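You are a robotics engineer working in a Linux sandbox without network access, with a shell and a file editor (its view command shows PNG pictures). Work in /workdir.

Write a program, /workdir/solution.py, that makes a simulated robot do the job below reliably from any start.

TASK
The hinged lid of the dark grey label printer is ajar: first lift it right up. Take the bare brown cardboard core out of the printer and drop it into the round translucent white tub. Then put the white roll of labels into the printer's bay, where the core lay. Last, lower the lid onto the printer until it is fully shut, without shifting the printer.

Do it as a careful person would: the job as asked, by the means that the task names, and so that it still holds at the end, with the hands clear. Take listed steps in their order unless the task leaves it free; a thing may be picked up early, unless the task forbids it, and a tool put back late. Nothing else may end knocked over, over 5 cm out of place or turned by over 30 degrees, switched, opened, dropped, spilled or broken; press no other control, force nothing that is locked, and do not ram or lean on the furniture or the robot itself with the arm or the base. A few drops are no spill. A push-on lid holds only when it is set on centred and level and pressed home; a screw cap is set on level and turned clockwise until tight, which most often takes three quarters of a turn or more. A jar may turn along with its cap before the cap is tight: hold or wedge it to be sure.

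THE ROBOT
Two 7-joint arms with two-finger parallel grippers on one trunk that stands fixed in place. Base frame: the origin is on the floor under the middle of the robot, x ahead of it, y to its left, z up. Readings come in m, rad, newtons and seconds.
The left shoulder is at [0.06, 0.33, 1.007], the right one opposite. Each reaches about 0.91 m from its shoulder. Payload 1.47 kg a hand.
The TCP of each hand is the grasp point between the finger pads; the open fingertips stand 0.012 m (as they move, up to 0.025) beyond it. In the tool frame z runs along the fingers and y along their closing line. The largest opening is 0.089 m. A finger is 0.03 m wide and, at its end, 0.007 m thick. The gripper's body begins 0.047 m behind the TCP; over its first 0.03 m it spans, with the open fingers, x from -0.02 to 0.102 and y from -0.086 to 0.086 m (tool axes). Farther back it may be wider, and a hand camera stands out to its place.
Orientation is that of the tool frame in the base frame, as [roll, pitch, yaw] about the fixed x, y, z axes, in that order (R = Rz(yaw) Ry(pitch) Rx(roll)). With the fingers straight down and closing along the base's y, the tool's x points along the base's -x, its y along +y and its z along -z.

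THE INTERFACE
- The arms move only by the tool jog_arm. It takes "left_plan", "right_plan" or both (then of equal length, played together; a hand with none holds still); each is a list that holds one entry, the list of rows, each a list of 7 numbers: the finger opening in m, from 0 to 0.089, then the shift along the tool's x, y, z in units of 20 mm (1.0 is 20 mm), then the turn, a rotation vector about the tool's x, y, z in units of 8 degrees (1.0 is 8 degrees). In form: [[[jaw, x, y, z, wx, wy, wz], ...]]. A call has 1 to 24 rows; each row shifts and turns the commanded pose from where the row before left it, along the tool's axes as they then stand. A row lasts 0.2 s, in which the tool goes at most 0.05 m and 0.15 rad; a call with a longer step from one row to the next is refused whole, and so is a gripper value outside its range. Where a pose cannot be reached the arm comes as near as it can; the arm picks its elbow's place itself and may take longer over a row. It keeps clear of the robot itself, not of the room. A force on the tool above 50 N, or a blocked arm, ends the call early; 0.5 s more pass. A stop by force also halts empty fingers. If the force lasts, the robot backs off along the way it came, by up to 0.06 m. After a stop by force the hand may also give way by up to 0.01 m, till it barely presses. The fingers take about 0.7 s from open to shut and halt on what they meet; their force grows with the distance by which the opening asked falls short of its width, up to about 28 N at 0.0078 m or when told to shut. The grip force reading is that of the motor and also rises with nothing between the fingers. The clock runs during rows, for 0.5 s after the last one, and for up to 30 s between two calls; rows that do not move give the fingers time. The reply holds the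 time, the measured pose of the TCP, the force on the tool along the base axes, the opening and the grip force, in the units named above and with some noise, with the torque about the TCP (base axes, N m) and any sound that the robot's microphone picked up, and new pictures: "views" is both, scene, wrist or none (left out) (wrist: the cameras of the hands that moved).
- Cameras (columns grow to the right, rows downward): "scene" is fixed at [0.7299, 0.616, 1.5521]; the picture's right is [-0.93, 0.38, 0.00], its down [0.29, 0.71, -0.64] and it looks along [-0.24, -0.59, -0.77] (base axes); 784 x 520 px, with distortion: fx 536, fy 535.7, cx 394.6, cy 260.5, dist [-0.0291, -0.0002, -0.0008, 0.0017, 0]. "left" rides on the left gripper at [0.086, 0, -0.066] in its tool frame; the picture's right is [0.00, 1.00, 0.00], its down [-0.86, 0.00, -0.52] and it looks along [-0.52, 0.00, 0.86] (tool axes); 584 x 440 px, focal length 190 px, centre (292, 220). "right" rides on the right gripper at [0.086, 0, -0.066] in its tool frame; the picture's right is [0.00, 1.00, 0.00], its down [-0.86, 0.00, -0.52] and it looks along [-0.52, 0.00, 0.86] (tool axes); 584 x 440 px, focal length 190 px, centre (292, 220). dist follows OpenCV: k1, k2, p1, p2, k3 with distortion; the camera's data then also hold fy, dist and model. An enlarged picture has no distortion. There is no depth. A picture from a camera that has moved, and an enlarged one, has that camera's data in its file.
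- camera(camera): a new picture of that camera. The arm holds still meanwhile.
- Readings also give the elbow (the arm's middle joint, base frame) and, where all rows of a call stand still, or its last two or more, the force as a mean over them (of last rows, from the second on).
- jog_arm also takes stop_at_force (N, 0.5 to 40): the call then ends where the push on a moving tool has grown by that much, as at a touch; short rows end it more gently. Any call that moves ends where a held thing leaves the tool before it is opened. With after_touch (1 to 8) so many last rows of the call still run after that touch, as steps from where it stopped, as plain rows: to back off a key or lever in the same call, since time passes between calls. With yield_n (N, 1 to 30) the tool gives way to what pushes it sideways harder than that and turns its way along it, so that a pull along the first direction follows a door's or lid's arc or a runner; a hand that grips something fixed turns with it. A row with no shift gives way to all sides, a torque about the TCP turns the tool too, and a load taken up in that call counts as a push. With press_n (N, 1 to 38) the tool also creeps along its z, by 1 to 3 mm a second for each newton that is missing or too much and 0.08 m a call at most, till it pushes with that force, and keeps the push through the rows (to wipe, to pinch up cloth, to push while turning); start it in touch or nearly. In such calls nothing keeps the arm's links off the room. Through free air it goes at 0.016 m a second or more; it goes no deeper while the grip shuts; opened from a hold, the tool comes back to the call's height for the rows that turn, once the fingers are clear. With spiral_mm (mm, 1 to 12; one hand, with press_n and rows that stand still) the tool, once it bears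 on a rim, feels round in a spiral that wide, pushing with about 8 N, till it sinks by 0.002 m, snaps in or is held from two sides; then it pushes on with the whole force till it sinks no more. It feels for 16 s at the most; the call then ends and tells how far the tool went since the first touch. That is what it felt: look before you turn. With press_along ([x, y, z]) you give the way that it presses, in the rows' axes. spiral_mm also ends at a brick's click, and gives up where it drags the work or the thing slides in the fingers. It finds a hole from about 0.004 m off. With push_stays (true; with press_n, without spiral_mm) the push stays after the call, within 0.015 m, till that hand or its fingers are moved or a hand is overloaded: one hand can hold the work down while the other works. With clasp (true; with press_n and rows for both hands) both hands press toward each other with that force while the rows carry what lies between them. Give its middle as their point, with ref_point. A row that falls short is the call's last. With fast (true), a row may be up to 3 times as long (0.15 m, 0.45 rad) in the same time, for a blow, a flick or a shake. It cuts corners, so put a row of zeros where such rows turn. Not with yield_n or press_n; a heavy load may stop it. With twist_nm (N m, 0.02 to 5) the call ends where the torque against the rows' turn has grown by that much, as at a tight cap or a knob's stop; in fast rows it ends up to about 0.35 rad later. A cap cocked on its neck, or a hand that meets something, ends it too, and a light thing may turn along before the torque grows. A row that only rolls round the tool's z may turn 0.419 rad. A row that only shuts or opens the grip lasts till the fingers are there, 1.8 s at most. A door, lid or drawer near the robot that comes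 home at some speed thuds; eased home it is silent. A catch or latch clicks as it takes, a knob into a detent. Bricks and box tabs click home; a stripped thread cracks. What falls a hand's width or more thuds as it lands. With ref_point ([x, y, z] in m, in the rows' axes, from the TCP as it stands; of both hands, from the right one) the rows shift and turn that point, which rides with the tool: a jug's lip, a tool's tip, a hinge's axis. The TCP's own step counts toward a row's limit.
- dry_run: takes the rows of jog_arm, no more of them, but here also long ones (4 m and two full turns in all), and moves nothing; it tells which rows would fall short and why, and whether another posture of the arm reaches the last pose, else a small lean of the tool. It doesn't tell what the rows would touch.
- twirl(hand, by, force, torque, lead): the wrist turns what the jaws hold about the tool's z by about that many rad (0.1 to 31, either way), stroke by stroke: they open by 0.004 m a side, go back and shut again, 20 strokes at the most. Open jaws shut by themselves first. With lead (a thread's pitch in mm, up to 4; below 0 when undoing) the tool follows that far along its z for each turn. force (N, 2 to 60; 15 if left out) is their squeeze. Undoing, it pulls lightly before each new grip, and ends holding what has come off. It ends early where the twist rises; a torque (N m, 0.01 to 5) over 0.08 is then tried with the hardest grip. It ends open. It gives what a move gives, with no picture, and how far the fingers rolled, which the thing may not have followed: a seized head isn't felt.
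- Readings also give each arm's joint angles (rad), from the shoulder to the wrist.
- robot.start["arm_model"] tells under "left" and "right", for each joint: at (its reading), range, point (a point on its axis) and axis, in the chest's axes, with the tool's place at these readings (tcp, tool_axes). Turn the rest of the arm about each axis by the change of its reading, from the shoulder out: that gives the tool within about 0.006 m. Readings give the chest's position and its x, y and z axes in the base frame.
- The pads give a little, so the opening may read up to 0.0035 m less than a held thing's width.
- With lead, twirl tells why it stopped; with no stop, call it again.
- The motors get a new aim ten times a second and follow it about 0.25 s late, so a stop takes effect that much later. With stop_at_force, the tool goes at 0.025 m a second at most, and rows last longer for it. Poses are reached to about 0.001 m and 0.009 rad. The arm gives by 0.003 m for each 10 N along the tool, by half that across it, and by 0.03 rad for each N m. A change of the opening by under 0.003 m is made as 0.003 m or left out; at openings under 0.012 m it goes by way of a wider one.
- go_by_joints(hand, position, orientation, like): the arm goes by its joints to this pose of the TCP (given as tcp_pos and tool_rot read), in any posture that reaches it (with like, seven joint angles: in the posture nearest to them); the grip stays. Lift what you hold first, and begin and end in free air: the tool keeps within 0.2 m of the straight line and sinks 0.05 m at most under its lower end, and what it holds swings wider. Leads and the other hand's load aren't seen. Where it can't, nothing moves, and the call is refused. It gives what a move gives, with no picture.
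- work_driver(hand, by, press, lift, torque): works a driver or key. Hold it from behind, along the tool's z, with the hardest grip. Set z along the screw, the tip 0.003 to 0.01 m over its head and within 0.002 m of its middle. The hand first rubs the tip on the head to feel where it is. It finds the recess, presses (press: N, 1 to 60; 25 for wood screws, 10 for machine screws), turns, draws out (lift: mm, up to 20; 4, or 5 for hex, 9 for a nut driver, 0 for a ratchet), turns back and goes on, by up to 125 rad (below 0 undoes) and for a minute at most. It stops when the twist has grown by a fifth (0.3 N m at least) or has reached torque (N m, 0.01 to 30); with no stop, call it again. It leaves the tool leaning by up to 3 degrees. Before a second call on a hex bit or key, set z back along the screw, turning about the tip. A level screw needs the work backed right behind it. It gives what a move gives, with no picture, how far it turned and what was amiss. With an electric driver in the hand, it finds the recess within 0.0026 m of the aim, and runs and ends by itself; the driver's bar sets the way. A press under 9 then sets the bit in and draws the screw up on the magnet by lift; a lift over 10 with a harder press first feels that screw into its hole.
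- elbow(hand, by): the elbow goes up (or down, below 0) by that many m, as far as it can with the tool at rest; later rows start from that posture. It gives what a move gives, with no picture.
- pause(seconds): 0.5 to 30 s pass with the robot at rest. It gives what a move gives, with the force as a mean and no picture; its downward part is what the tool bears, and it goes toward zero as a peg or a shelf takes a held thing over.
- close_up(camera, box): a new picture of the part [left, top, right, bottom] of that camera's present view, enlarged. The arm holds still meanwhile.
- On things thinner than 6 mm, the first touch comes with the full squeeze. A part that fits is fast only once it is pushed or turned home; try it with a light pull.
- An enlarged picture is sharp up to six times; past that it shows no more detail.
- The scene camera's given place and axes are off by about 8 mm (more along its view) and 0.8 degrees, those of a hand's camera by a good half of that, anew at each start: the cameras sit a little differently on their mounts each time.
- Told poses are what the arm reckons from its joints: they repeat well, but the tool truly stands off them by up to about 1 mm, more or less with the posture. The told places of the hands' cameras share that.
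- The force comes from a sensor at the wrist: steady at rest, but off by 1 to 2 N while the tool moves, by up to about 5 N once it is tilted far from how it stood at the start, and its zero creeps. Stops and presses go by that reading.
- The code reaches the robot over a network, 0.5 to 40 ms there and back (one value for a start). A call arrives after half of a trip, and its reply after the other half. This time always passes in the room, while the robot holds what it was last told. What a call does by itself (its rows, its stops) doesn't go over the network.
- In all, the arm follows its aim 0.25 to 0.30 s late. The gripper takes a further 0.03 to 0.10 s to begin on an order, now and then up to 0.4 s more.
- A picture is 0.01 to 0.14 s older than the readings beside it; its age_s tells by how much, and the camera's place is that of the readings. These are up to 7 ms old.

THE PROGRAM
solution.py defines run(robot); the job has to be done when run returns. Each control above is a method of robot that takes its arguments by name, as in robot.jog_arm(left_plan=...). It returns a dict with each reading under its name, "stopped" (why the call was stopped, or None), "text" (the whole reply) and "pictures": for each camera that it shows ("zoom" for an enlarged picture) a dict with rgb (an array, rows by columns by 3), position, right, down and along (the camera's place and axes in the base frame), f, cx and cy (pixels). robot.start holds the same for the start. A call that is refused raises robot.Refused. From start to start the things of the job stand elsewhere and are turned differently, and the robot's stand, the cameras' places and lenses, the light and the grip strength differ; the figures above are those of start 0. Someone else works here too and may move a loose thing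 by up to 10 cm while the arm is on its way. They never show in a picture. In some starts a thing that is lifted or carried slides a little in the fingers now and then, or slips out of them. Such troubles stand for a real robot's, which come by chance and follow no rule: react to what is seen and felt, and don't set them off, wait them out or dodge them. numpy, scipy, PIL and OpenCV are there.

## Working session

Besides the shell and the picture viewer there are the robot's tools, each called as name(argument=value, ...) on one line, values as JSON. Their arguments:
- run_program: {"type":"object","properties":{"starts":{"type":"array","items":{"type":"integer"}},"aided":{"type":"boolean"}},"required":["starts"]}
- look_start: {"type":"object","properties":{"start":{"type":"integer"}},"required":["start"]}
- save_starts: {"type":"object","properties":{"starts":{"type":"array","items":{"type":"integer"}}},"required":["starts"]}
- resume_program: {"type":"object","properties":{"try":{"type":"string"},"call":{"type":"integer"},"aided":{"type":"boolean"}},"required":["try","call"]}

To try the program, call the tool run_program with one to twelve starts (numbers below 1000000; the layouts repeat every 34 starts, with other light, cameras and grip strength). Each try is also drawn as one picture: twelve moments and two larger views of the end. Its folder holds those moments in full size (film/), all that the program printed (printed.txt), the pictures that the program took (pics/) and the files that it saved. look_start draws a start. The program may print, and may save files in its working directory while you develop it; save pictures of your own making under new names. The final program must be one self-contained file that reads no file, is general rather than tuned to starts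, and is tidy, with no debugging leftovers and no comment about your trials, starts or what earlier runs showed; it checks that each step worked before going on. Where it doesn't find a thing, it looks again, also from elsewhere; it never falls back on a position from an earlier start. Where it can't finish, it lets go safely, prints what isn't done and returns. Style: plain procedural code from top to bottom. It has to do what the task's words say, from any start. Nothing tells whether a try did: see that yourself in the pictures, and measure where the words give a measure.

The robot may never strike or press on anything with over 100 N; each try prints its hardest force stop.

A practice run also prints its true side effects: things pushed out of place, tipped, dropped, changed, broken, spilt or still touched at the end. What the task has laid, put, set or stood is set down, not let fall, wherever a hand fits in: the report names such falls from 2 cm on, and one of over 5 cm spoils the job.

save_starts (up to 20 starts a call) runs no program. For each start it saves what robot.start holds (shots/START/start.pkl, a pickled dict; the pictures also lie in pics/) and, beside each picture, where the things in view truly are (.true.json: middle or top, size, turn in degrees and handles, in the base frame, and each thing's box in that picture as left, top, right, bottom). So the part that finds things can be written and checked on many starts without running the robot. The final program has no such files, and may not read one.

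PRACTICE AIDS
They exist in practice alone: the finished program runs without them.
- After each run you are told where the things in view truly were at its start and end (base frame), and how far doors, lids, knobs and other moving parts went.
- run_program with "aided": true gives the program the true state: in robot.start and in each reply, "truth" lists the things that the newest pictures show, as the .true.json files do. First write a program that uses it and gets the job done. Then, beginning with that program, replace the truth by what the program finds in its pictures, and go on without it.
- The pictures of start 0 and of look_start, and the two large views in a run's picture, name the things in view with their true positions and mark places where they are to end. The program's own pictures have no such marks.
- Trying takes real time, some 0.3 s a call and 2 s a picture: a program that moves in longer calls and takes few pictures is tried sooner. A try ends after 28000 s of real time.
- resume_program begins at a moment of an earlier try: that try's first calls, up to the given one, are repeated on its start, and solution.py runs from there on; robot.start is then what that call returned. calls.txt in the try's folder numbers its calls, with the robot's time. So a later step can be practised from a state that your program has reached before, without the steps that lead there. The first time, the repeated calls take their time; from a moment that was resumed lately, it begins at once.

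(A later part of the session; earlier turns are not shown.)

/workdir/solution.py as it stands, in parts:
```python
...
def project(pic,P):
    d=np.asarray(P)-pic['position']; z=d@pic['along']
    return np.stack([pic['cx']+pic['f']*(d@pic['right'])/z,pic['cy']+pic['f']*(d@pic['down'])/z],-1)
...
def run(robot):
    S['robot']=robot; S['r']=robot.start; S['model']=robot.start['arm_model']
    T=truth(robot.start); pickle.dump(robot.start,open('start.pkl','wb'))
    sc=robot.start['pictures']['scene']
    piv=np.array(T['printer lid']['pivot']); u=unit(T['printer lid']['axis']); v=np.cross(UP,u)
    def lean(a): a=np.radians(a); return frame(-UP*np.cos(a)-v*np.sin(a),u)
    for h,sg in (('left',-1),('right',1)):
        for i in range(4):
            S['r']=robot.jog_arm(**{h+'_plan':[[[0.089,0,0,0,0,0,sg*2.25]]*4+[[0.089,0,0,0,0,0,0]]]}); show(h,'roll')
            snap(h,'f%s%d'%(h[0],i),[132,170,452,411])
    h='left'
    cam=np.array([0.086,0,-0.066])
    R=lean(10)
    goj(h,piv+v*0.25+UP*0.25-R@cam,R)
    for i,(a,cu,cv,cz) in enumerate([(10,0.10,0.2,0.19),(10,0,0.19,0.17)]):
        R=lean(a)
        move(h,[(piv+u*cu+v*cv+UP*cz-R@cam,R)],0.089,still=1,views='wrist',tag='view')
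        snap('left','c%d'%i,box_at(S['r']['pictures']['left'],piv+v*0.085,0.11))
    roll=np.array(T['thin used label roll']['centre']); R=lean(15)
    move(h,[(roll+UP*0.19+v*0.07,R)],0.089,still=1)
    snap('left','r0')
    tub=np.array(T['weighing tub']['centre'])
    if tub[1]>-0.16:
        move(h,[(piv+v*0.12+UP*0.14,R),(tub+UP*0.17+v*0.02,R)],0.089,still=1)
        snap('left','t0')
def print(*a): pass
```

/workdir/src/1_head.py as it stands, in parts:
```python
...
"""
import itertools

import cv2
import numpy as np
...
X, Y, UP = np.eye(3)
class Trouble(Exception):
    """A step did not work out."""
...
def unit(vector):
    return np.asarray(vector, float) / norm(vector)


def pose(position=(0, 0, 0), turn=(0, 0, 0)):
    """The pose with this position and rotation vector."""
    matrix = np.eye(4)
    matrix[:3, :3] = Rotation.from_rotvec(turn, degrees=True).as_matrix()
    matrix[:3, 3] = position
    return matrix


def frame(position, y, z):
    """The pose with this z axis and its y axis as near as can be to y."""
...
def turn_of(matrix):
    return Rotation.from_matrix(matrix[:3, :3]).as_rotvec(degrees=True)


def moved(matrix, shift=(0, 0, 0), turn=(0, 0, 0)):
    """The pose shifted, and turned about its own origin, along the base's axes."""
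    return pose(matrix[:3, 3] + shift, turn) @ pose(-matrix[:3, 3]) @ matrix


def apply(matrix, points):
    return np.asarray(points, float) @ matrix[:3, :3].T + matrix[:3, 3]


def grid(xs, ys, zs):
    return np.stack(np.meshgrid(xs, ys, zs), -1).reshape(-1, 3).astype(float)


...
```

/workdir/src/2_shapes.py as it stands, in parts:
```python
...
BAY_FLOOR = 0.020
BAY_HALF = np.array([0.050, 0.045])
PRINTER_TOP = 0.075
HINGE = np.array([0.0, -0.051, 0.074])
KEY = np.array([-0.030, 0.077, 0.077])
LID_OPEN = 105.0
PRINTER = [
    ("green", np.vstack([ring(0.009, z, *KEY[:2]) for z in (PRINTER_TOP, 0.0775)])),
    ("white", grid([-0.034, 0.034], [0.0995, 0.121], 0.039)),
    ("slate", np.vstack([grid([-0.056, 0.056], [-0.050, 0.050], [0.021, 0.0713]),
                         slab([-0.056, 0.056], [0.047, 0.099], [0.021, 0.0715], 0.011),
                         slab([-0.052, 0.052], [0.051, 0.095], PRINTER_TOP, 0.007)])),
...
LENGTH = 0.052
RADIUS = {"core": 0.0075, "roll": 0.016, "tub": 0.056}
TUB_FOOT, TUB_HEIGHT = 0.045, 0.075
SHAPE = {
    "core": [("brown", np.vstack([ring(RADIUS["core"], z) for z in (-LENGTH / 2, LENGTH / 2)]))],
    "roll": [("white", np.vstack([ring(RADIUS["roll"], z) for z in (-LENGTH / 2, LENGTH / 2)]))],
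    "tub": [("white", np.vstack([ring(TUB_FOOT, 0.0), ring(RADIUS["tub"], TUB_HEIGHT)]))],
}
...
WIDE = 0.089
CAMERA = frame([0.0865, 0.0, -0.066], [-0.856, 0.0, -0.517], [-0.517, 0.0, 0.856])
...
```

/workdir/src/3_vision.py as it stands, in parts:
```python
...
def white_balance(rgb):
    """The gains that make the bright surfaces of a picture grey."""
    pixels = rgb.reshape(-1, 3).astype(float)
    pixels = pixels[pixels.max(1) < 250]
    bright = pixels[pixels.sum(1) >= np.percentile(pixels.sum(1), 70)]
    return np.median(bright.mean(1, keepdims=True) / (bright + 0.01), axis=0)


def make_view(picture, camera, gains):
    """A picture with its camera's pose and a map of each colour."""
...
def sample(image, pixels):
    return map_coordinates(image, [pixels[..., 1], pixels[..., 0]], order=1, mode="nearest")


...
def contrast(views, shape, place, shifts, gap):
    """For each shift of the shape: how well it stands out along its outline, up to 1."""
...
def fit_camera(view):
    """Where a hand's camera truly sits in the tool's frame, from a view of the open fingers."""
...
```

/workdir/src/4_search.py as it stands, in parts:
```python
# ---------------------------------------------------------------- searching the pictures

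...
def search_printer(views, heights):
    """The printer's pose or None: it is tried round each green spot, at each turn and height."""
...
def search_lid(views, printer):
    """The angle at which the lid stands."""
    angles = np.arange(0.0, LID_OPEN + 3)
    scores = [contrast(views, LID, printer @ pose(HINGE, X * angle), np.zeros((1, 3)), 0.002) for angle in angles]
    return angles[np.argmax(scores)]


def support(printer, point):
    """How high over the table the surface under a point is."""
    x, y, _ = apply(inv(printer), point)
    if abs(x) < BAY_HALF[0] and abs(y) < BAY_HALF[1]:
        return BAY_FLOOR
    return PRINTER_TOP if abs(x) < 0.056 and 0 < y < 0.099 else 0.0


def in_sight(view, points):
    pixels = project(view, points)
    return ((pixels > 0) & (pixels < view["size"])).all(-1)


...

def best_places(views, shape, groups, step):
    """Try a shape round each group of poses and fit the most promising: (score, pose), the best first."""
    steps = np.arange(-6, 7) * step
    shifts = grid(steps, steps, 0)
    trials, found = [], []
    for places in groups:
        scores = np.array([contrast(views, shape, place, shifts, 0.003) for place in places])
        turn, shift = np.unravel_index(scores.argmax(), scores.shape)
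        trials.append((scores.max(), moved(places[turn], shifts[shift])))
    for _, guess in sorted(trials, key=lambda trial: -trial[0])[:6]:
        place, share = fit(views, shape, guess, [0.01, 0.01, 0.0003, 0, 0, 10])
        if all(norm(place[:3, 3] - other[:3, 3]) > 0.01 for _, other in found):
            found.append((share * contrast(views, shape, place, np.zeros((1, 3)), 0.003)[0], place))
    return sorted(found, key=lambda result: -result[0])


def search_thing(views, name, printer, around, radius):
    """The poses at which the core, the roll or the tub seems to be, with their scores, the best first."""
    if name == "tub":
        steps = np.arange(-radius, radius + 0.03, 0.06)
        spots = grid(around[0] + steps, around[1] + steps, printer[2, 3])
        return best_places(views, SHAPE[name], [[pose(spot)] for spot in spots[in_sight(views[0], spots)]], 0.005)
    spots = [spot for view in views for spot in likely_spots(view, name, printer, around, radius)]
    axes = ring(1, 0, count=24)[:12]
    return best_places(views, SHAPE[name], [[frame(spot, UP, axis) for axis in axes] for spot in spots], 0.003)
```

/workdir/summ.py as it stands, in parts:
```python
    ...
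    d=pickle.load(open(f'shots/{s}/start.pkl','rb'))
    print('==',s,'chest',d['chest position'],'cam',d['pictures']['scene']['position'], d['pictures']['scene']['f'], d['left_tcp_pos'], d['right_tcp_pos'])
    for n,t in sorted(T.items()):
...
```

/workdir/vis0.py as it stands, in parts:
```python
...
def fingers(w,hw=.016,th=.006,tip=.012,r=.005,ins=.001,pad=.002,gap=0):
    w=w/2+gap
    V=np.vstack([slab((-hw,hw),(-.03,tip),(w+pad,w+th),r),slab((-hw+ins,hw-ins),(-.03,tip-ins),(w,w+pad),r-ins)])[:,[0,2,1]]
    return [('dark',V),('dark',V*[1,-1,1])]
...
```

```bash
cd /workdir && python3 - <<'E'
s=open('src/1_head.py').read()
s=s.replace("import itertools\n","import itertools\nfrom types import SimpleNamespace\n")
s=s.replace('''def pose(position''','''def bearing(vector):
    return np.degrees(np.arctan2(vector[1], vector[0]))


def wrap(angle):
    return (angle + 180) % 360 - 180


def pose(position''',1)
s=s.replace('''def moved(''','''def apart(one, other):
    """The distance and the angle between two poses."""
    return norm(one[:3, 3] - other[:3, 3]), norm(turn_of(inv(one) @ other))


def moved(''',1)
open('src/1_head.py','w').write(s)
s=open('src/2_shapes.py').read()
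s=s.replace('"tub": 0.056}','"tub": 0.0568}').replace("TUB_FOOT, TUB_HEIGHT = 0.045, 0.075","TUB_FOOT, TUB_HEIGHT = 0.0455, 0.075")
open('src/2_shapes.py','w').write(s)
s=open('src/4_search.py').read()
s=s.replace("place, share = fit(views, shape, guess, [0.01, 0.01, 0.0003, 0, 0, 10])","place, share = fit(views, shape, guess, [0.01, 0.01, 0.0003, 0, 0, turn_spread], 0.0016)")
s=s.replace("def best_places(views, shape, groups, step):","def best_places(views, shape, groups, step, turn_spread):")
s=s.replace("spots)]], 0.005)","spots)]], 0.005, 0)").replace("for spot in spots], 0.003)","for spot in spots], 0.003, 10)")
open('src/4_search.py','w').write(s)
E
cat > src/5_plan.py <<'E'
# ---------------------------------------------------------------- poses of the hand

HANDS = ("left", "right")
REACH = 0.640
LEANS = (0, 4, -4, 8, -8, 12, -12, 20, -20, 28, -28, 36, -36)
BODY = np.vstack([grid(np.linspace(-0.020, 0.102, 13), np.linspace(-0.045, 0.045, 10), [-0.047, -0.060]),
                  grid(np.linspace(-0.055, 0.105, 12), np.linspace(-0.055, 0.055, 8), np.linspace(-0.2, -0.075, 9))])


def fingertip(jaw):
    """How far beyond the TCP the fingertips stand at an opening."""
    return np.sqrt(0.055 ** 2 - (jaw / 2 - 0.009) ** 2) - 0.030


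def hand_points(jaw):
    """Points on the fingers, their links and the gripper's body, in the tool's frame."""
    heights = np.arange(0, 0.076, 0.002)
    backs = np.interp(heights, [0, 0.007, 0.043, 0.055, 0.060], [0.0065, 0.013, 0.016, 0.029, 0.050]) + jaw / 2
    finger = np.vstack([grid([-0.016, 0, 0.016], np.linspace(jaw / 2, min(back, 0.086), 3), fingertip(jaw) - height)
                        for height, back in zip(heights, backs)])
    return np.vstack([finger, finger * [1, -1, 1], BODY])


def hand_pose(point, yaw, lean, spot=(0, 0, 0)):
    """Fingers down with this spot of the tool at a point: the camera's side faces yaw and the wrist leans that way."""
    return pose(point, UP * yaw) @ pose(turn=X * 180) @ pose(turn=-Y * lean) @ inv(pose(spot))


def yaw_and_lean(tool):
    side = np.cross(UP, tool[:3, 1])
    return np.array([bearing(side), bearing([-tool[2, 2], -tool[:3, 2] @ side])])


def tool_pose(job):
    matrix = pose(job.state[f"{job.hand}_tcp_pos"])
    matrix[:3, :3] = Rotation.from_euler("xyz", job.state[f"{job.hand}_tool_rot"]).as_matrix()
    return matrix


def arm_line(job, hand, tool):
    """The vector from the shoulder to the wrist."""
    return apply(tool, [0, 0, -0.247]) - job.shoulders[hand]


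def wrist_turn(job, hand, tool):
    """How far the last joint has to be turned for a pose, anticlockwise from above."""
    return wrap(yaw_and_lean(tool)[0] - bearing(arm_line(job, hand, tool)))


def last_joint(job, hand):
    return -job.senses[hand] * np.degrees(job.state[f"{hand}_joint angles"][6])


def strain(job, hand, tool):
    """How awkward a pose is for an arm; infinite if it is out of reach."""
    line = tool[:3, :3].T @ arm_line(job, hand, tool)
    stretch = np.hypot(norm(line[:2]) - 0.076, line[2])
    if stretch > REACH:
        return np.inf
    turn = wrist_turn(job, hand, tool)
    return (max(0, stretch - 0.6) * 20 + abs(yaw_and_lean(tool)[1]) / 30
            + max(0, abs(turn) - 160) / 20 + abs(turn - last_joint(job, hand)) / 300)


def box_gap(points, low, high):
    return np.maximum(low - points, points - high).max(1)


def room(job, points):
    """The least distance from any of the points to the table, the printer, its lid and the tub."""
    local = apply(inv(job.printer), points)
    body = box_gap(local, [-0.056, -0.052, 0], [0.056, 0.099, PRINTER_TOP - 0.001])
    bay = box_gap(local, [*-BAY_HALF, BAY_FLOOR], [*BAY_HALF, 1])
    gaps = [local[:, 2], np.maximum(body, -bay), box_gap(local, [-0.034, 0.099, 0], [0.034, 0.121, 0.04]),
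            box_gap(local - KEY, -0.009, [0.009, 0.009, 0.001]),
            box_gap(apply(inv(pose(HINGE, X * job.lid)), local), [-0.056, 0, 0], [0.056, 0.107, 0.009])]
    if "tub" in job.places:
        x, y, z = (points - job.places["tub"][:3, 3]).T
        wall = np.interp(z, [0, TUB_HEIGHT], [TUB_FOOT, RADIUS["tub"]])
        gaps.append(np.maximum(abs(np.hypot(x, y) - wall) - 0.001, z - TUB_HEIGHT))
    return np.min(gaps)


def entry_cost(job, hand, tool, jaw, play):
    """How awkward and how tight it is to come straight down to a pose; infinite if it cannot be done."""
    cost = max(strain(job, hand, moved(tool, UP * rise)) for rise in (0, HOVER))
    if cost == np.inf:
        return cost
    points = apply(tool, hand_points(jaw))
    gap = min(play, *(room(job, points + UP * rise) for rise in (0, HOVER / 2, HOVER)))
    return cost + 0.006 / gap if gap > 0.001 else np.inf


def cheapest(options):
    return min(options, key=lambda option: option.cost)


def best_grip(job, hand, name, place):
    """The easiest way to hold the core or the roll: by its ends if that can be done, else across."""
    options = []
    for quarter, lean, play in itertools.product(range(4), LEANS, (0.004, 0.012)):
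        by_ends = quarter % 2 == 1
        width = LENGTH if by_ends else 2 * RADIUS[name]
        past_axis = 0.6 * RADIUS[name] - 0.0035 * by_ends
        tool = hand_pose(place[:3, 3], bearing(place[:3, 2]) + 90 * quarter, lean, [0, 0, fingertip(width) - past_axis])
        cost = entry_cost(job, hand, tool, width + 2 * play, play) + 5 * (not by_ends)
        options.append(SimpleNamespace(cost=cost, tool=tool, width=width, jaw=width + 2 * play))
    return cheapest(options)


def best_drop(job, hand, spot, width):
    """The easiest way to let go of the core, which is at this spot of the tool, low inside the tub."""
    options = []
    for yaw, lean, height in itertools.product(range(0, 360, 20), LEANS, (0.045, 0.06, 0.08)):
        tool = hand_pose(job.places["tub"][:3, 3] + UP * height, yaw, lean, spot)
        options.append(SimpleNamespace(cost=entry_cost(job, hand, tool, width + 0.012, 0.01) + 40 * height, tool=tool))
    return cheapest(options)


def at_lid(job, angle, radius, lean, side):
    """The pose that puts a corner of the shut fingers (side 1: the front one) on a circle round the hinge."""
    point = apply(job.printer @ pose(HINGE, X * angle), Y * radius)
    return hand_pose(point, bearing(job.printer[:3, 1]), lean, [side * 0.015, 0, 0.025])


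def lifting_pose(job, angle):
    return at_lid(job, angle, np.interp(angle - job.lid, [-8, 2, 35], [0.098, 0.094, 0.088]), 35, -1)


def lowering_pose(job, angle):
    return at_lid(job, angle, np.interp(angle, [50, 124], [0.091, 0.105]), np.interp(angle, [30, 120], [5, 40]), 1)


E
sed -i 's/^LEANS = /HOVER = 0.06\nLEANS = /' src/5_plan.py
cat > src/6_move.py <<'E'
# ---------------------------------------------------------------- moving

def send(job, rows, **options):
    """Run rows of shifts and turns, and see that what was held still is."""
    job.state = job.robot.jog_arm(**{f"{job.hand}_plan": [[[job.jaw, *row] for row in rows]]}, **options)
    job.clicked = job.clicked or "click" in str(job.state.get("heard"))
    note(job, len(rows), options)  # DEBUG
    if job.held and abs(job.state[f"{job.hand}_gripper_width"] - job.held.width) > 0.0025:
        name, job.held = job.held.name, None
        raise Trouble(f"the {name} is not in the fingers")


def set_jaw(job, jaw):
    job.jaw = float(jaw)
    send(job, [[0.0] * 6] * 3)


def follow(job, way, step=0.03, touch=None):
    """Move through poses in rows no longer than step. With touch (N), stop at such a push and tell if it came."""
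    poses = [tool_pose(job)]
    for target in way:
        start = poses[-1]
        distance, angle = apart(start, target)
        count = int(max(distance / step, angle / 7.5)) + 1
        shift, turn = target[:3, 3] - start[:3, 3], turn_of(target @ inv(start))
        poses += [moved(start, shift * share, turn * share) for share in np.arange(1, count + 1) / count]
    for first in range(1, len(poses), 23):
        part = [tool_pose(job), *poses[first:first + 23]]
        if np.any(np.array(apart(part[0], part[1])) > [0.049, 8.5]):
            part.insert(1, poses[first - 1])
        steps = [inv(one) @ other for one, other in zip(part, part[1:] + part[-1:])][:24]
        rows = [np.append(row[:3, 3] / 0.02, turn_of(row) / 8).tolist() for row in steps]
        send(job, rows, **({"stop_at_force": touch} if touch else {}))
        if job.state["stopped"] and touch:
            return True
        if job.state["stopped"]:
            raise Trouble(job.state["stopped"])
        if np.any(np.array(apart(tool_pose(job), part[-1])) > [0.015, 5]):
            raise Trouble(f"the {job.hand} arm fell short")
    return False


def sweep(job, start, end):
    """Poses from one to another, turning the way round that the last joint allows."""
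    joint, goal = last_joint(job, job.hand), wrist_turn(job, job.hand, end)
    if abs(goal) > 174 and goal * joint < 0:
        goal -= 360 * np.sign(goal)
    swing = wrap(bearing(arm_line(job, job.hand, end)) - bearing(arm_line(job, job.hand, start)))
    change = yaw_and_lean(end) - yaw_and_lean(start)
    change[0] += 360 * round((goal - joint + swing - change[0]) / 360)
    count = int(max(apart(start, end)[0] / 0.018, norm(change) / 6)) + 2
    return [hand_pose(start[:3, 3] + share * (end - start)[:3, 3], *(yaw_and_lean(start) + share * change))
            for share in np.linspace(0, 1, count)]


def travel(job, target, jaw):
    """Go up, across and down to a pose, no higher than it takes to pass everything."""
    start = tool_pose(job)
    points = np.vstack([hand_points(job.jaw), hand_points(jaw)])
    if job.held:
        points = np.vstack([points, apply(job.held.place, SHAPE[job.held.name][0][1])])
    for height in job.printer[2, 3] + np.arange(0.08, 0.3, 0.015):
        way = sweep(job, *(moved(end, UP * max(0, height - end[2, 3])) for end in (start, target)))
        if all(room(job, apply(tool, points)) > 0.018 for tool in way):
            break
    if jaw != job.jaw and apart(start, way[0])[0] > 0.002:
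        follow(job, way[:1], 0.02)
    job.jaw = float(jaw)
    follow(job, way + [target], 0.02)


def calibrate_camera(job):
    """Measure how the hand's camera sits. As the wrist rolls, only the fingers stay dark in every picture."""
    joint, pictures = last_joint(job, job.hand), []
    for stop in range(4):
        if stop:
            send(job, [[0.0] * 5 + [float(np.sign(joint) * min(18, (170 + abs(joint)) / 12) / 8)]] * 4 + [[0.0] * 6])
        pictures.append(job.robot.close_up(camera=job.hand, box=[132, 170, 452, 411])["pictures"]["zoom"])
    brightest = dict(pictures[0], rgb=np.max([picture["rgb"] for picture in pictures], axis=0))
    mount = fit_camera(make_view(brightest, CAMERA, 1.0))
    if mount is None:
        raise Trouble(f"the {job.hand} camera does not show the fingers clearly")
    job.mounts[job.hand] = mount


def beside_shoulder(job, ahead, inward):
    """A high pose in front of the arm's own shoulder, with the wrist turned as it is now."""
    shoulder = job.shoulders[job.hand]
    offset = np.array([ahead, -np.sign(shoulder[1]) * inward, 0.07])
    return hand_pose(shoulder + offset, np.clip(last_joint(job, job.hand), -150, 150) + bearing(offset), 0)


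def use_hand(job, hand):
    """Put the other arm out of the way and bring this one over the table, elbow up."""
    if hand != job.hand:
        if job.hand in job.mounts:
            rise_clear(job)
        travel(job, beside_shoulder(job, 0.32, -0.06), WIDE)
        job.hand = hand
    elif hand in job.mounts:
        return
    if hand not in job.mounts:
        calibrate_camera(job)
    ready = within_reach(job, hand_pose(apply(job.printer, [0, 0.1, 0.28]), bearing(job.printer[:3, 1]), 10))
    swing, turn = np.radians([bearing(arm_line(job, hand, ready)), -wrist_turn(job, hand, ready)]) * job.senses[hand]
    job.state = job.robot.go_by_joints(hand=hand, position=ready[:3, 3].tolist(),
                                       orientation=Rotation.from_matrix(ready[:3, :3]).as_euler("xyz").tolist(),
                                       like=[float(swing), 0.4, 0, 1.5, 0, 1.2, float(np.clip(turn, -3, 3))])
    note(job, 0, "joints")  # DEBUG


def within_reach(job, tool):
    """The pose, drawn toward the shoulder as far as it has to be."""
    inward = -0.01 * unit(arm_line(job, job.hand, tool) * [1, 1, 0])
    while strain(job, job.hand, tool) == np.inf:
        tool = moved(tool, inward)
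    return tool


def rise_clear(job):
    tool = tool_pose(job)
    travel(job, within_reach(job, moved(tool, UP * max(0, job.printer[2, 3] + 0.25 - tool[2, 3]))), job.jaw)


E
cat > src/7_look.py <<'E'
# ---------------------------------------------------------------- looking

SURE = {"core": 0.42, "roll": 0.6, "tub": 0.4}


def take_view(job, camera):
    picture = job.robot.camera(camera=camera)["pictures"][camera]
    place = frame(picture["position"], picture["down"], picture["along"])
    if camera == "scene":
        place = moved(place, turn=job.scene_turn)
    elif camera in job.mounts:
        place = tool_pose(job) @ job.mounts[camera]
    keep(job, camera, picture, place)  # DEBUG
    return make_view(picture, place, job.gains[camera])


def wide_views(job):
    """Views of the whole table: first the scene's, then each hand's, then the scene's with that arm aside."""
    yield "scene", take_view(job, "scene")
    for job.hand in sorted(HANDS, key=lambda hand: hand != job.hand):
        job.jaw = WIDE
        for camera, ahead, inward in ((job.hand, 0.5, 0.12), ("scene", 0.32, -0.06)):
            follow(job, sweep(job, tool_pose(job), beside_shoulder(job, ahead, inward)))
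            yield camera, take_view(job, camera)


def spot_printer(job):
    """Find the printer roughly."""
    for camera, view in wide_views(job):
        printer = search_printer([view], np.arange(0.55, 0.95, 0.01))
        if printer is not None:
            job.printer = printer
            job.sighting = (view["pose"][:3, 3], apply(printer, KEY)) if camera == "scene" else None
            return
    raise Trouble("the printer is nowhere to be seen")


def front_view(job, aside=0.0):
    point = apply(job.printer, [aside, 0.045, 0.2])
    tool = within_reach(job, hand_pose(point, bearing(job.printer[:3, 1]), 10))
    travel(job, tool, job.jaw if job.held else WIDE)
    return take_view(job, job.hand)


def measure_printer(job):
    """Measure the printer's pose and its lid's angle from two near views, and set the scene camera right by it."""
    for _ in range(3):
        toward_arm = np.sign(apply(inv(job.printer), job.shoulders[job.hand])[0])
        views = [front_view(job, aside) for aside in (0.1 * toward_arm, 0.0)][::-1]
        printer = search_printer(views, job.printer[2, 3] + np.arange(-0.07, 0.071, 0.005))
        if printer is None:
            job.printer = None
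            raise Trouble("the printer is not where it was seen")
        near = apart(printer, job.printer)[0] < 0.05
        job.printer, job.lid, job.table_views = printer, search_lid(views, printer), views
        print("printer", printer[:3, 3].round(4), round(bearing(printer[:3, 0]), 1), "lid", job.lid)  # DEBUG
        if near and job.sighting:
            lens, key = job.sighting
            job.scene_turn = job.scene_turn + np.degrees(np.cross(unit(key - lens), unit(apply(printer, KEY) - lens)))
        job.sighting = None
        if near:
            return
    raise Trouble("the printer does not keep its place")


def printer_in_place(job, view):
    """Whether the printer's key shows where it should; if not, the printer is measured anew."""
    place, share = fit([view], PRINTER[:1], job.printer, [0.005, 0.005, 0, 0, 0, 0])
    print("key", (place - job.printer)[:3, 3].round(4), round(share, 2))  # DEBUG
    if share > 0.5 and apart(place, job.printer)[0] < 0.004:
        return True
    measure_printer(job)
    return False


def view_from_above(job, point):
    yaw = np.clip(last_joint(job, job.hand), -160, 160) + bearing(point - job.shoulders[job.hand])
    tool = hand_pose([*point[:2], job.printer[2, 3] + 0.22], yaw, 0, [0.05, 0, 0])
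    travel(job, within_reach(job, tool), job.jaw if job.held else WIDE)
    return take_view(job, job.hand)


def views_for(job, name):
    """Views in which to seek a thing, each with the middle and the radius of the area to search."""
    middle = job.printer[:3, 3]
    if name in job.places:
        last = job.places[name][:3, 3]
        yield take_view(job, job.hand), last, 0.15
        yield take_view(job, "scene"), middle, 0.5
        yield view_from_above(job, last), last, 0.25
    for spot in apply(job.printer, [[0, 0.06, 0], [0.2, 0.08, 0], [-0.17, 0.08, 0], [0, -0.1, 0]]):
        yield take_view(job, "scene"), middle, 0.5
        yield view_from_above(job, spot), spot, 0.3


def look_for(job, name):
    for view, around, radius in views_for(job, name):
        found = search_thing([view], name, job.printer, around, radius)
        print("look", name, radius, [(round(float(s), 2), p[:3, 3].round(4), round(bearing(p[:3, 2]))) for s, p in found[:2]])  # DEBUG
        if found and found[0][0] > SURE[name]:
            job.places[name] = found[0][1]
            return job.places[name]
    raise Trouble(f"the {name} is nowhere to be seen")


def look_in_hand(job):
    """See where the held thing now sits between the fingers."""
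    tool, view, shape = tool_pose(job), take_view(job, job.hand), SHAPE[job.held.name]
    view["pose"] = inv(tool) @ view["pose"]
    steps = np.arange(-0.02, 0.0201, 0.002)
    shifts = grid(steps, 0, steps)
    guess = moved(job.held.place, shifts[np.argmax(contrast([view], shape, job.held.place, shifts, 0.002))])
    place, share = fit([view], shape, guess, [0.005, 0.001, 0.005, 2, 2, 2])
    print("in hand", (place - job.held.place)[:3, 3].round(4), place[:3, 2].round(2), round(share, 2))  # DEBUG
    if share > 0.6:
        job.held.place = place


E
cat > src/8_steps.py <<'E'
# ---------------------------------------------------------------- taking and setting down

SQUEEZE = {"core": 0.0042, "roll": 0.008}


def hover(job, tool, jaw, height=HOVER):
    """Whether the hand already is over a pose; if it is not, it goes there."""
    above = moved(tool, UP * height)
    distance, angle = apart(tool_pose(job), above)
    if distance < 0.008 and angle < 10 and jaw == job.jaw:
        follow(job, [above])
        return True
    travel(job, above, jaw)
    return False


def pick_up(job, name):
    """Take the core or the roll, once a look from right over it finds it where it was."""
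    for _ in range(6):
        grip = best_grip(job, job.hand, name, job.places[name])
        print("grip", name, round(grip.cost, 2), grip.tool[:3, 3].round(4), yaw_and_lean(grip.tool).round(), grip.width, grip.jaw)  # DEBUG
        if grip.cost == np.inf:
            raise Trouble(f"the {job.hand} hand cannot get at the {name}")
        if hover(job, grip.tool, grip.jaw):
            break
        look_for(job, name)
    else:
        raise Trouble(f"the {name} does not keep its place")
    follow(job, [moved(grip.tool, UP * 0.006)], 0.004, touch=4) or follow(job, [grip.tool], 0.0015, touch=4)
    if apart(tool_pose(job), grip.tool)[0] > 0.004:
        raise Trouble(f"the fingers met something on their way down to the {name}")
    job.held = SimpleNamespace(name=name, width=grip.width, place=inv(tool_pose(job)) @ job.places[name])
    try:
        set_jaw(job, grip.width - SQUEEZE[name])
    except Trouble:
        set_jaw(job, grip.jaw)
        raise
    follow(job, [moved(grip.tool, UP * HOVER)], 0.01)


def lay_down(job, tool):
    """Lower the held thing until it rests, which it should at about this pose, and let go."""
    if not follow(job, [moved(tool, UP * 0.008)], 0.004, touch=4):
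        follow(job, [moved(tool, -UP * 0.006)], 0.001, touch=3)
    print("rest", (tool_pose(job) - tool)[:3, 3].round(4))  # DEBUG
    if tool_pose(job)[2, 3] > tool[2, 3] + 0.01:
        raise Trouble(f"the {job.held.name} met something on its way down")
    let_go(job)


def let_go(job):
    held, job.held = job.held, None
    job.places[held.name] = tool_pose(job) @ held.place
    set_jaw(job, held.width + 0.007)
    follow(job, [moved(tool_pose(job), UP * HOVER)], 0.01)


def bare_spots(job):
    """Points of the table beside the printer round which the near views show nothing but table."""
    spots = apply(job.printer, grid(np.arange(-0.2, 0.21, 0.02), np.arange(0, 0.2, 0.02), 0))
    steps = np.linspace(-0.04, 0.04, 9)
    patches = spots[:, None] + grid(steps, steps, 0)
    bare = np.zeros(len(spots), bool)
    for view in job.table_views:
        shades = sample(view["white"], project(view, patches))
        bare |= (in_sight(view, patches) & (abs(shades - np.percentile(shades, 30)) < 0.12)).all(1)
    return [spot for spot, patch in zip(spots[bare], patches[bare]) if room(job, patch + UP * 0.035) > 0.02]


def put_aside(job):
    """Set the held thing down on the table, where the arm that is nearest its goal can take it anew."""
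    held = job.held
    goal = job.places["tub"] if held.name == "core" else job.printer
    taker = min(HANDS, key=lambda hand: norm(goal[:3, 3] - job.shoulders[hand]))
    lean, options = yaw_and_lean(job.taken_at)[1], [SimpleNamespace(cost=50, tool=job.taken_at)]
    for spot, yaw in itertools.product(bare_spots(job), range(0, 360, 30)):
        tool = hand_pose(spot + UP * RADIUS[held.name], yaw, lean, held.place[:3, 3])
        far = max(0, norm((spot - job.shoulders[taker])[:2]) - 0.64)
        cost = entry_cost(job, job.hand, tool, WIDE, 0.01) + 60 * far + 5 * apart(tool, tool_pose(job))[0]
        options.append(SimpleNamespace(cost=cost, tool=tool))
    tool = cheapest(options).tool
    print("aside", len(options), round(cheapest(options).cost, 2), tool[:3, 3].round(3), yaw_and_lean(tool).round())  # DEBUG
    travel(job, moved(tool, UP * HOVER), job.jaw)
    lay_down(job, tool)


# ---------------------------------------------------------------- the steps of the job

def lid_hand(job):
    """The hand that works the lid best."""
    poses = [lifting_pose(job, 20), *(lowering_pose(job, angle) for angle in (124, 60, 5))]
    return min(HANDS, key=lambda hand: sum(min(5, strain(job, hand, tool)) for tool in poses)
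               + 20 * norm(arm_line(job, hand, poses[1])))


def find_printer(job):
    spot_printer(job)
    hand = lid_hand(job)
    job.hand = next(other for other in HANDS if other != hand)
    use_hand(job, hand)
    measure_printer(job)


def see_lid(job):
    view = front_view(job)
    if printer_in_place(job, view):
        job.lid = search_lid([view], job.printer)
    print("lid", job.lid)  # DEBUG


def lift_lid(job):
    """Hook the shut fingers under the lid's tab and swing it up to its stop."""
    hook = lifting_pose(job, job.lid - 8)
    travel(job, hook @ pose([0, 0, -0.05]), 0.0)
    if not printer_in_place(job, take_view(job, job.hand)):
        raise Trouble("the printer has moved")
    blocked = follow(job, [hook], 0.004, touch=4)
    if not blocked:
        arc = [lifting_pose(job, angle) for angle in np.arange(job.lid - 4, LID_OPEN - 4, 3)]
        follow(job, arc, 0.005, touch=8) or follow(job, [lifting_pose(job, LID_OPEN + 1.5)], 0.001, touch=2.5)
    follow(job, [tool_pose(job) @ pose([0.005 * (not blocked), 0, -0.05])], 0.01)
    job.lid = LID_OPEN
    see_lid(job)
    if job.lid < LID_OPEN - 7:
        raise Trouble(f"the lid stands at {job.lid:.0f} degrees")


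def core_in_tub(job):
    return norm((look_for(job, "tub") - look_for(job, "core"))[:2, 3]) < TUB_FOOT


def drop_core(job):
    """Take the core by its ends and let it go inside the tub."""
    if core_in_tub(job):
        return
    costs = {hand: min(100, best_grip(job, hand, "core", job.places["core"]).cost) + 2 * (hand != job.hand)
             + min(20, best_drop(job, hand, [0, 0, 0.02], LENGTH).cost) for hand in HANDS}
    print("costs", costs)  # DEBUG
    use_hand(job, min(costs, key=costs.get))
    pick_up(job, "core")
    look_in_hand(job)
    for _ in range(6):
        drop = best_drop(job, job.hand, job.held.place[:3, 3], job.held.width)
        print("drop", round(drop.cost, 2), drop.tool[:3, 3].round(4), yaw_and_lean(drop.tool).round())  # DEBUG
        if drop.cost == np.inf:
            raise Trouble(f"the {job.hand} arm does not reach the tub")
        if hover(job, drop.tool, job.jaw):
            break
        look_for(job, "tub")
    else:
        raise Trouble("the tub does not keep its place")
    if follow(job, [drop.tool], 0.005, touch=4):
        raise Trouble("the fingers met the tub")
    let_go(job)
    rise_clear(job)
    if not core_in_tub(job):
        raise Trouble("the core lies outside the tub")


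def load_roll(job):
    """Take the roll by its ends and lay it in the middle of the bay, along the hinge."""
    seat = job.printer @ pose(UP * (BAY_FLOOR + RADIUS["roll"]), Y * 90)
    roll = look_for(job, "roll")
    costs = {hand: min(100, best_grip(job, hand, "roll", roll).cost) + 2 * (hand != job.hand)
             + min(20, best_grip(job, hand, "roll", seat).cost) for hand in HANDS}
    print("costs", costs)  # DEBUG
    if min(costs.values()) >= 100 and support(job.printer, roll[:3, 3]) == BAY_FLOOR:
        return
    use_hand(job, min(costs, key=costs.get))
    pick_up(job, "roll")
    if job.held.width != LENGTH:
        raise Trouble("the roll has to be taken anew by its ends")
    for _ in range(3):
        seat = job.printer @ pose(UP * (BAY_FLOOR + RADIUS["roll"]), Y * 90)
        grip = best_grip(job, job.hand, "roll", seat)
        print("seat", round(grip.cost, 2), grip.tool[:3, 3].round(4), yaw_and_lean(grip.tool).round(), grip.width, grip.jaw)  # DEBUG
        if grip.cost == np.inf or grip.width != LENGTH:
            raise Trouble(f"the {job.hand} arm does not reach into the bay")
        travel(job, moved(grip.tool, UP * 0.08), job.jaw)
        if printer_in_place(job, take_view(job, job.hand)):
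            break
    look_in_hand(job)
    tool = hand_pose(seat[:3, 3], *yaw_and_lean(grip.tool), job.held.place[:3, 3] * [1, 0, 1])
    follow(job, [moved(tool, UP * 0.07)], 0.005)
    lay_down(job, tool)
    see_lid(job)
    if support(job.printer, look_for(job, "roll")[:3, 3]) != BAY_FLOOR:
        raise Trouble("the roll does not lie in the bay")


def shut_lid(job):
    """Draw the lid down from behind with the shut fingers, then press its front edge until the catch takes."""
    use_hand(job, lid_hand(job))
    see_lid(job)
    behind = lowering_pose(job, job.lid + 19)
    travel(job, behind @ pose([0, 0, -0.06]), 0.0)
    job.clicked = False
    if follow(job, [lowering_pose(job, angle) for angle in np.arange(job.lid + 19, 11, -3)], 0.006, touch=8):
        follow(job, [tool_pose(job) @ pose([0, 0, -0.04])], 0.01)
        raise Trouble("the lid met something on its way down")
    job.lid, heights = 0.0, []
    for force in (3, 16, 24, 32, 40):
        follow(job, [moved(lowering_pose(job, 8), -UP * 0.019)], 0.0015, touch=force)
        heights.append(tool_pose(job)[2, 3])
        print("press", force, round(heights[-1] - job.printer[2, 3], 4), job.clicked)  # DEBUG
        if job.clicked:
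            break
    see_lid(job)
    if job.lid > 5 or not (job.clicked or heights[-1] < heights[0] - 0.002):
        raise Trouble("the lid's catch has not taken")


def clear_hands(job):
    rise_clear(job)
    travel(job, beside_shoulder(job, 0.32, 0.05), WIDE)


def attempt(job, step):
    """Try a step until it works out, each time with an empty hand and a known printer."""
    for _ in range(6):
        try:
            if job.printer is None or not job.table_views:
                find_printer(job)
            if job.held:
                put_aside(job)
            step(job)
            return True
        except (Trouble, job.robot.Refused) as trouble:
            print(f"{step.__name__}: {trouble}")
    return False


def run(robot):
    start = robot.start
    job = SimpleNamespace(
        robot=robot, state=start, hand="left", jaw=WIDE, held=None, clicked=False,
        shoulders={hand: np.add(start["chest position"], start["arm_model"][hand]["point"][0]) for hand in HANDS},
        senses={hand: np.sign(start["arm_model"][hand]["axis"][0][2]) for hand in HANDS},
        gains={camera: white_balance(picture["rgb"]) for camera, picture in start["pictures"].items()},
        mounts={}, scene_turn=np.zeros(3), sighting=None, table_views=[], printer=None, lid=LID_OPEN, places={})
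    steps = [(lift_lid, "lift the lid"), (drop_core, "drop the core into the tub"),
             (load_roll, "put the roll into the bay"), (shut_lid, "shut the lid")]
    while steps and attempt(job, steps[0][0]):
        steps.pop(0)
    if job.table_views:
        attempt(job, clear_hands)
    print("Not done: " + ", ".join(text for _, text in steps) if steps else "Done.")
E
sed -i 's/    job.held = SimpleNamespace(name=name, width=grip.width, place=inv(tool_pose(job)) @ job.places\[name\])/    job.held = SimpleNamespace(name=name, width=grip.width, taken_at=grip.tool,\n                               place=inv(tool_pose(job)) @ job.places[name])/; s/job\.taken_at/held.taken_at/g' src/8_steps.py
cat > debug.py <<'E'


import pickle
COUNT = [0]
def note(job, n, options):
    r, h = job.state, job.hand
    extra = [l[:150] for l in r['text'].split('\n') if not l.startswith(('left_', 'right_', 'clock', 'chest', 'left joints', 'right joints'))]
    q = r[h + '_joint angles']
    print(f"   {h[0]} t{r['clock']} n{n}", options or '', r[h + '_tcp_pos'], yaw_and_lean(tool_pose(job)).round(), 'F', r[h + '_force'], 'w', r[h + '_gripper_width'], 'g', r[h + '_finger_force'], 'j3', q[2], 'j7', q[6], extra or '')
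def keep(job, camera, picture, place):
    COUNT[0] += 1
    print('   view', COUNT[0], camera)
    pickle.dump(dict(camera=camera, picture={k: v for k, v in picture.items() if k != 'rgb'}, png=cv2.imencode('.png', picture['rgb'][..., ::-1])[1], place=place, gains=job.gains[camera], printer=job.printer, lid=job.lid,
                     places=dict(job.places), tool=tool_pose(job), held=job.held and vars(job.held)), open(f'view{COUNT[0]:02d}.pkl', 'wb'))
E
cat > build.sh <<'E'
#!/bin/bash
# build.sh [final] : joins src/ into solution.py
cd /workdir
if [ "$1" = final ]; then cat src/*.py | grep -v '# DEBUG$' > solution.py; else cat src/*.py debug.py $1 > solution.py; fi
python3 -c "import solution" && wc -l solution.py
E
chmod +x build.sh; ./build.sh
```

```text
968 solution.py
```

run_program(starts=[0])

```text
start 0: the program ran to its end; ended at 77 s after 37 calls; force stops 0; side effects: none; picture: runs/008_start0/film.png
truly, at the start (base frame, m): printer lid middle [0.687, 0.048, 0.848], turned to 24.6 degrees (shut 0.0, open 105.0); bare label core middle [0.682, 0.054, 0.777], turned -135.0 degrees; weighing tub middle [0.53, -0.006, 0.788], turned -50.0 degrees; thin used label roll middle [0.738, 0.291, 0.766], turned -123.0 degrees; printer's roll bay top [0.682, 0.054, 0.77], turned -135.0 degrees; print key middle [0.606, 0.087, 0.826], slid to -0.0 (shut 0.0, open 0.002); label printer middle [0.657, 0.078, 0.787], turned -135.0 degrees
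truly, at the end (base frame, m): printer lid middle [0.73, 0.006, 0.871], turned to 105.0 degrees (shut 0.0, open 105.0); bare label core middle [0.682, 0.054, 0.778], turned -135.0 degrees; weighing tub middle [0.53, -0.006, 0.788], turned -50.0 degrees; thin used label roll middle [0.738, 0.291, 0.766], turned -123.0 degrees; printer's roll bay top [0.682, 0.054, 0.77], turned -135.0 degrees; rubber stamp middle [0.389, -0.544, 0.839], turned -135.0 degrees; ink pad middle [0.459, -0.65, 0.808], turned -135.0 degrees; print key middle [0.606, 0.087, 0.826], slid to -0.0 (shut 0.0, open 0.002); label printer middle [0.657, 0.078, 0.787], turned -135.0 degrees
truly, parts that move: printer lid turns from 0 (shut) to 105 (open) degrees: 24.6 at the start, 24.6 to 105 on the way, 105 at the end; print key slides from 0 (shut) to 2 (open) mm: -0 at the start, -0 to -0 on the way, -0 at the end; tare key slides from 0 (shut) to 2 (open) mm: -0 at the start, -0 to -0 on the way, -0 at the end; on/off key slides from 0 (shut) to 2 (open) mm: -0 at the start, -0 to -0 on the way, -0 at the end
e
   view 8 left
look tub 0.15 [(0.86, array([ 0.53  , -0.0062,  0.752 ]), 0), (0.13, array([0.634 , 0.1008, 0.7515]), 0)]
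   view 9 left
look core 0.15 [(0.86, array([0.6826, 0.0532, 0.7791]), 47), (0.11, array([ 0.6146, -0.0008,  0.759 ]), 134)]
costs {'left': np.float64(103.1071125753192), 'right': np.float64(105.09854887859194)}
grip core inf [0.6826 0.0532 0.7995] [47. -0.] 0.015 0.023
drop_core: the left hand cannot get at the core
   view 10 left
look tub 0.15 [(0.86, array([ 0.53  , -0.0062,  0.752 ]), 0), (0.11, array([0.6344, 0.1007, 0.7515]), 0)]
   view 11 left
look core 0.15 [(0.83, array([0.682 , 0.0533, 0.779 ]), 46), (0.11, array([0.6107, 0.0031, 0.759 ]), 134)]
costs {'left': np.float64(103.10711843968035), 'right': np.float64(105.09855206109499)}
grip core inf [0.682  0.0533 0.7995] [46.  0.] 0.015 0.023
drop_core: the left hand cannot get at the core
   view 12 left
look tub 0.15 [(0.84, array([ 0.53  , -0.0062,  0.752 ]), 0), (0.1, array([0.6342, 0.1007, 0.7515]), 0)]
   view 13 left
look core 0.15 [(0.85, array([0.6825, 0.0531, 0.7791]), 47), (0.11, array([ 0.6164, -0.0027,  0.759 ]), 134)]
costs {'left': np.float64(103.1071259177607), 'right': np.float64(105.09856178544901)}
grip core inf [0.6825 0.0531 0.7995] [47.  0.] 0.015 0.023
drop_core: the left hand cannot get at the core
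   view 14 left
look tub 0.15 [(0.86, array([ 0.53  , -0.0061,  0.752 ]), 0), (0.12, array([0.6343, 0.1007, 0.7515]), 0)]
   view 15 left
look core 0.15 [(0.82, array([0.6823, 0.0533, 0.7791]), 46), (0.1, array([ 0.616 , -0.0022,  0.759 ]), 135)]
costs {'left': np.float64(103.10711477304726), 'right': np.float64(105.09853909858172)}
grip core inf [0.6823 0.0533 0.7995] [46.  0.] 0.015 0.023
drop_core: the left hand cannot get at the core
   view 16 left
look tub 0.15 [(0.85, array([ 0.53  , -0.0062,  0.752 ]), 0), (0.11, array([0.6344, 0.1009, 0.7515]), 0)]
   view 17 left
look core 0.15 [(0.83, array([0.6822, 0.0532, 0.779 ]), 46), (0.1, array([ 0.6154, -0.0016,  0.759 ]), 134)]
costs {'left': np.float64(103.10711308697317), 'right': np.float64(105.09854996609752)}
grip core inf [0.6822 0.0532 0.7995] [46.  0.] 0.015 0.023
drop_core: the left hand cannot get at the core
   l t71.6 n6  [0.6504, 0.0836, 1.0016] [135.  10.] F [0.0, -0.1, -0.3] w 0.0888 g 0.1 j3 -0.188 j7 2.646 
   l t76.8 n23  [0.3807, 0.2812, 1.0775] [141.  -0.] F [0.1, -0.1, -0.1] w 0.0888 g 0.0 j3 -0.223 j7 2.726 
Not done: drop the core into the tub, put the roll into the bay, shut the lid
```

```bash
cd /workdir && head -42 runs/008_start0/printed.txt | cut -c1-230; python3 - <<'E'
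s=open('src/5_plan.py').read()
s=s.replace("return cost + 0.006 / gap if gap > 0.001 else np.inf","return cost + 0.015 / (gap + 0.002) if gap > -0.001 else np.inf")
s=s.replace("(0.004, 0.012)","(0.003, 0.012)").replace("past_axis = 0.6 * RADIUS[name] - 0.0035 * by_ends","past_axis = 0.5 * RADIUS[name] - 0.004 * by_ends").replace("5 * (not by_ends)","3 * (not by_ends)")
open('src/5_plan.py','w').write(s)
s=open('src/8_steps.py').read()
s=s.replace('''    follow(job, [moved(grip.tool, UP * 0.006)], 0.004, touch=4) or follow(job, [grip.tool], 0.0015, touch=4)
    if apart(tool_pose(job), grip.tool)[0] > 0.004:''','''    if not follow(job, [moved(grip.tool, UP * 0.006)], 0.004, touch=4):
        follow(job, [moved(grip.tool, -UP * 0.002)], 0.001, touch=3)
    if tool_pose(job)[2, 3] > grip.tool[2, 3] + 0.004:''')
s=s.replace("held.width + 0.007","held.width + 0.006")
open('src/8_steps.py','w').write(s)
E
./build.sh
```

```text
   view 1 scene
   r t4.9 n19  [0.3794, -0.3904, 1.0766] [129.  -0.] F [0.2, 0.2, 0.0] w 0.0888 g 0.0 j3 -0.511 j7 -2.14 
   l t6.5 n5  [0.3264, 0.2159, 1.1574] [-108.   -0.] F [0.2, 0.1, 0.1] w 0.0888 g 0.0 j3 -0.208 j7 -1.333 
   l t8.1 n5  [0.3264, 0.2158, 1.1576] [-36.  -0.] F [0.1, 0.0, 0.0] w 0.0888 g 0.1 j3 -0.017 j7 -0.213 
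   l t9.8 n5  [0.3263, 0.2159, 1.1573] [36.  0.] F [0.0, 0.0, 0.0] w 0.0888 g 0.0 j3 0.187 j7 0.901 
   l t12.6 n0 joints [0.5991, 0.1244, 1.0395] [135.  10.] F [0.2, 0.0, -0.5] w 0.0888 g 0.1 j3 -0.084 j7 2.651 
   l t15.4 n11  [0.5662, 0.0154, 0.96] [135.  10.] F [-0.1, 0.0, 0.0] w 0.0888 g 0.1 j3 -0.012 j7 2.868 
   view 2 left
   l t17.9 n9  [0.6375, 0.0861, 0.9599] [135.  10.] F [-0.1, 0.0, 0.1] w 0.0888 g 0.1 j3 -0.052 j7 2.674 
   view 3 left
printer [0.682  0.0526 0.7515] 44.8 lid 25.0
   l t20.6 n8  [0.6128, 0.1219, 0.9075] [135.  35.] F [-0.7, 0.0, 0.2] w 0.0 g 22.3 j3 0.173 j7 1.983 
   view 4 left
key [ 0.0002 -0.0004  0.    ] 1.0
   l t24.1 n14 {'stop_at_force': 4} [0.633, 0.102, 0.8658] [135.  35.] F [-0.6, 0.1, 0.3] w 0.0 g 22.8 j3 0.209 j7 1.93 
   l t29.5 n24 {'stop_at_force': 8} [0.6872, 0.0475, 0.9235] [135.  35.] F [-0.5, 0.0, 0.2] w 0.0 g 23.3 j3 0.031 j7 2.281 
   l t31.7 n8 {'stop_at_force': 8} [0.7092, 0.0259, 0.9241] [135.  35.] F [-0.7, 0.0, 0.1] w 0.0 g 22.7 j3 -0.007 j7 2.368 
   l t34.5 n13 {'stop_at_force': 2.5} [0.7148, 0.0195, 0.9225] [135.  35.] F [-0.9, 0.2, 0.3] w 0.0 g 22.2 j3 -0.014 j7 2.375 ["stopped in row 11 (left hand): the force on the tool changed by as much as was asked; the commanded po
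   l t36.5 n7  [0.6917, 0.0426, 0.9603] [135.  35.] F [-0.6, -0.2, 0.2] w 0.0 g 22.1 j3 -0.028 j7 2.367 
   l t38.7 n8  [0.6509, 0.0845, 0.9518] [135.  10.] F [0.1, -0.1, 0.0] w 0.0888 g 0.1 j3 -0.18 j7 2.623 
   view 5 left
key [-0.0001  0.0001  0.    ] 1.0
lid 103.0
   view 6 scene
look tub 0.5 [(0.71, array([ 0.5289, -0.0082,  0.7516]), 0), (0.13, array([ 0.6048, -0.146 ,  0.7515]), 0)]
   view 7 scene
look core 0.5 [(0.8, array([0.6817, 0.0512, 0.779 ]), 45), (0.44, array([0.522 , 0.2336, 0.759 ]), 59)]
costs {'left': np.float64(103.10787189137788), 'right': np.float64(105.09889579210463)}
grip core inf [0.6817 0.0512 0.7995] [45.  0.] 0.015 0.023
drop_core: the left hand cannot get at the core
   view 8 left
look tub 0.15 [(0.86, array([ 0.53  , -0.0062,  0.752 ]), 0), (0.13, array([0.634 , 0.1008, 0.7515]), 0)]
   view 9 left
look core 0.15 [(0.86, array([0.6826, 0.0532, 0.7791]), 47), (0.11, array([ 0.6146, -0.0008,  0.759 ]), 134)]
costs {'left': np.float64(103.1071125753192), 'right': np.float64(105.09854887859194)}
grip core inf [0.6826 0.0532 0.7995] [47. -0.] 0.015 0.023
drop_core: the left hand cannot get at the core
   view 10 left
look tub 0.15 [(0.86, array([ 0.53  , -0.0062,  0.752 ]), 0), (0.11, array([0.6344, 0.1007, 0.7515]), 0)]
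   view 11 left
look core 0.15 [(0.83, array([0.682 , 0.0533, 0.779 ]), 46), (0.11, array([0.6107, 0.0031, 0.759 ]), 134)]
costs {'left': np.float64(103.10711843968035), 'right': np.float64(105.09855206109499)}
969 solution.py
```

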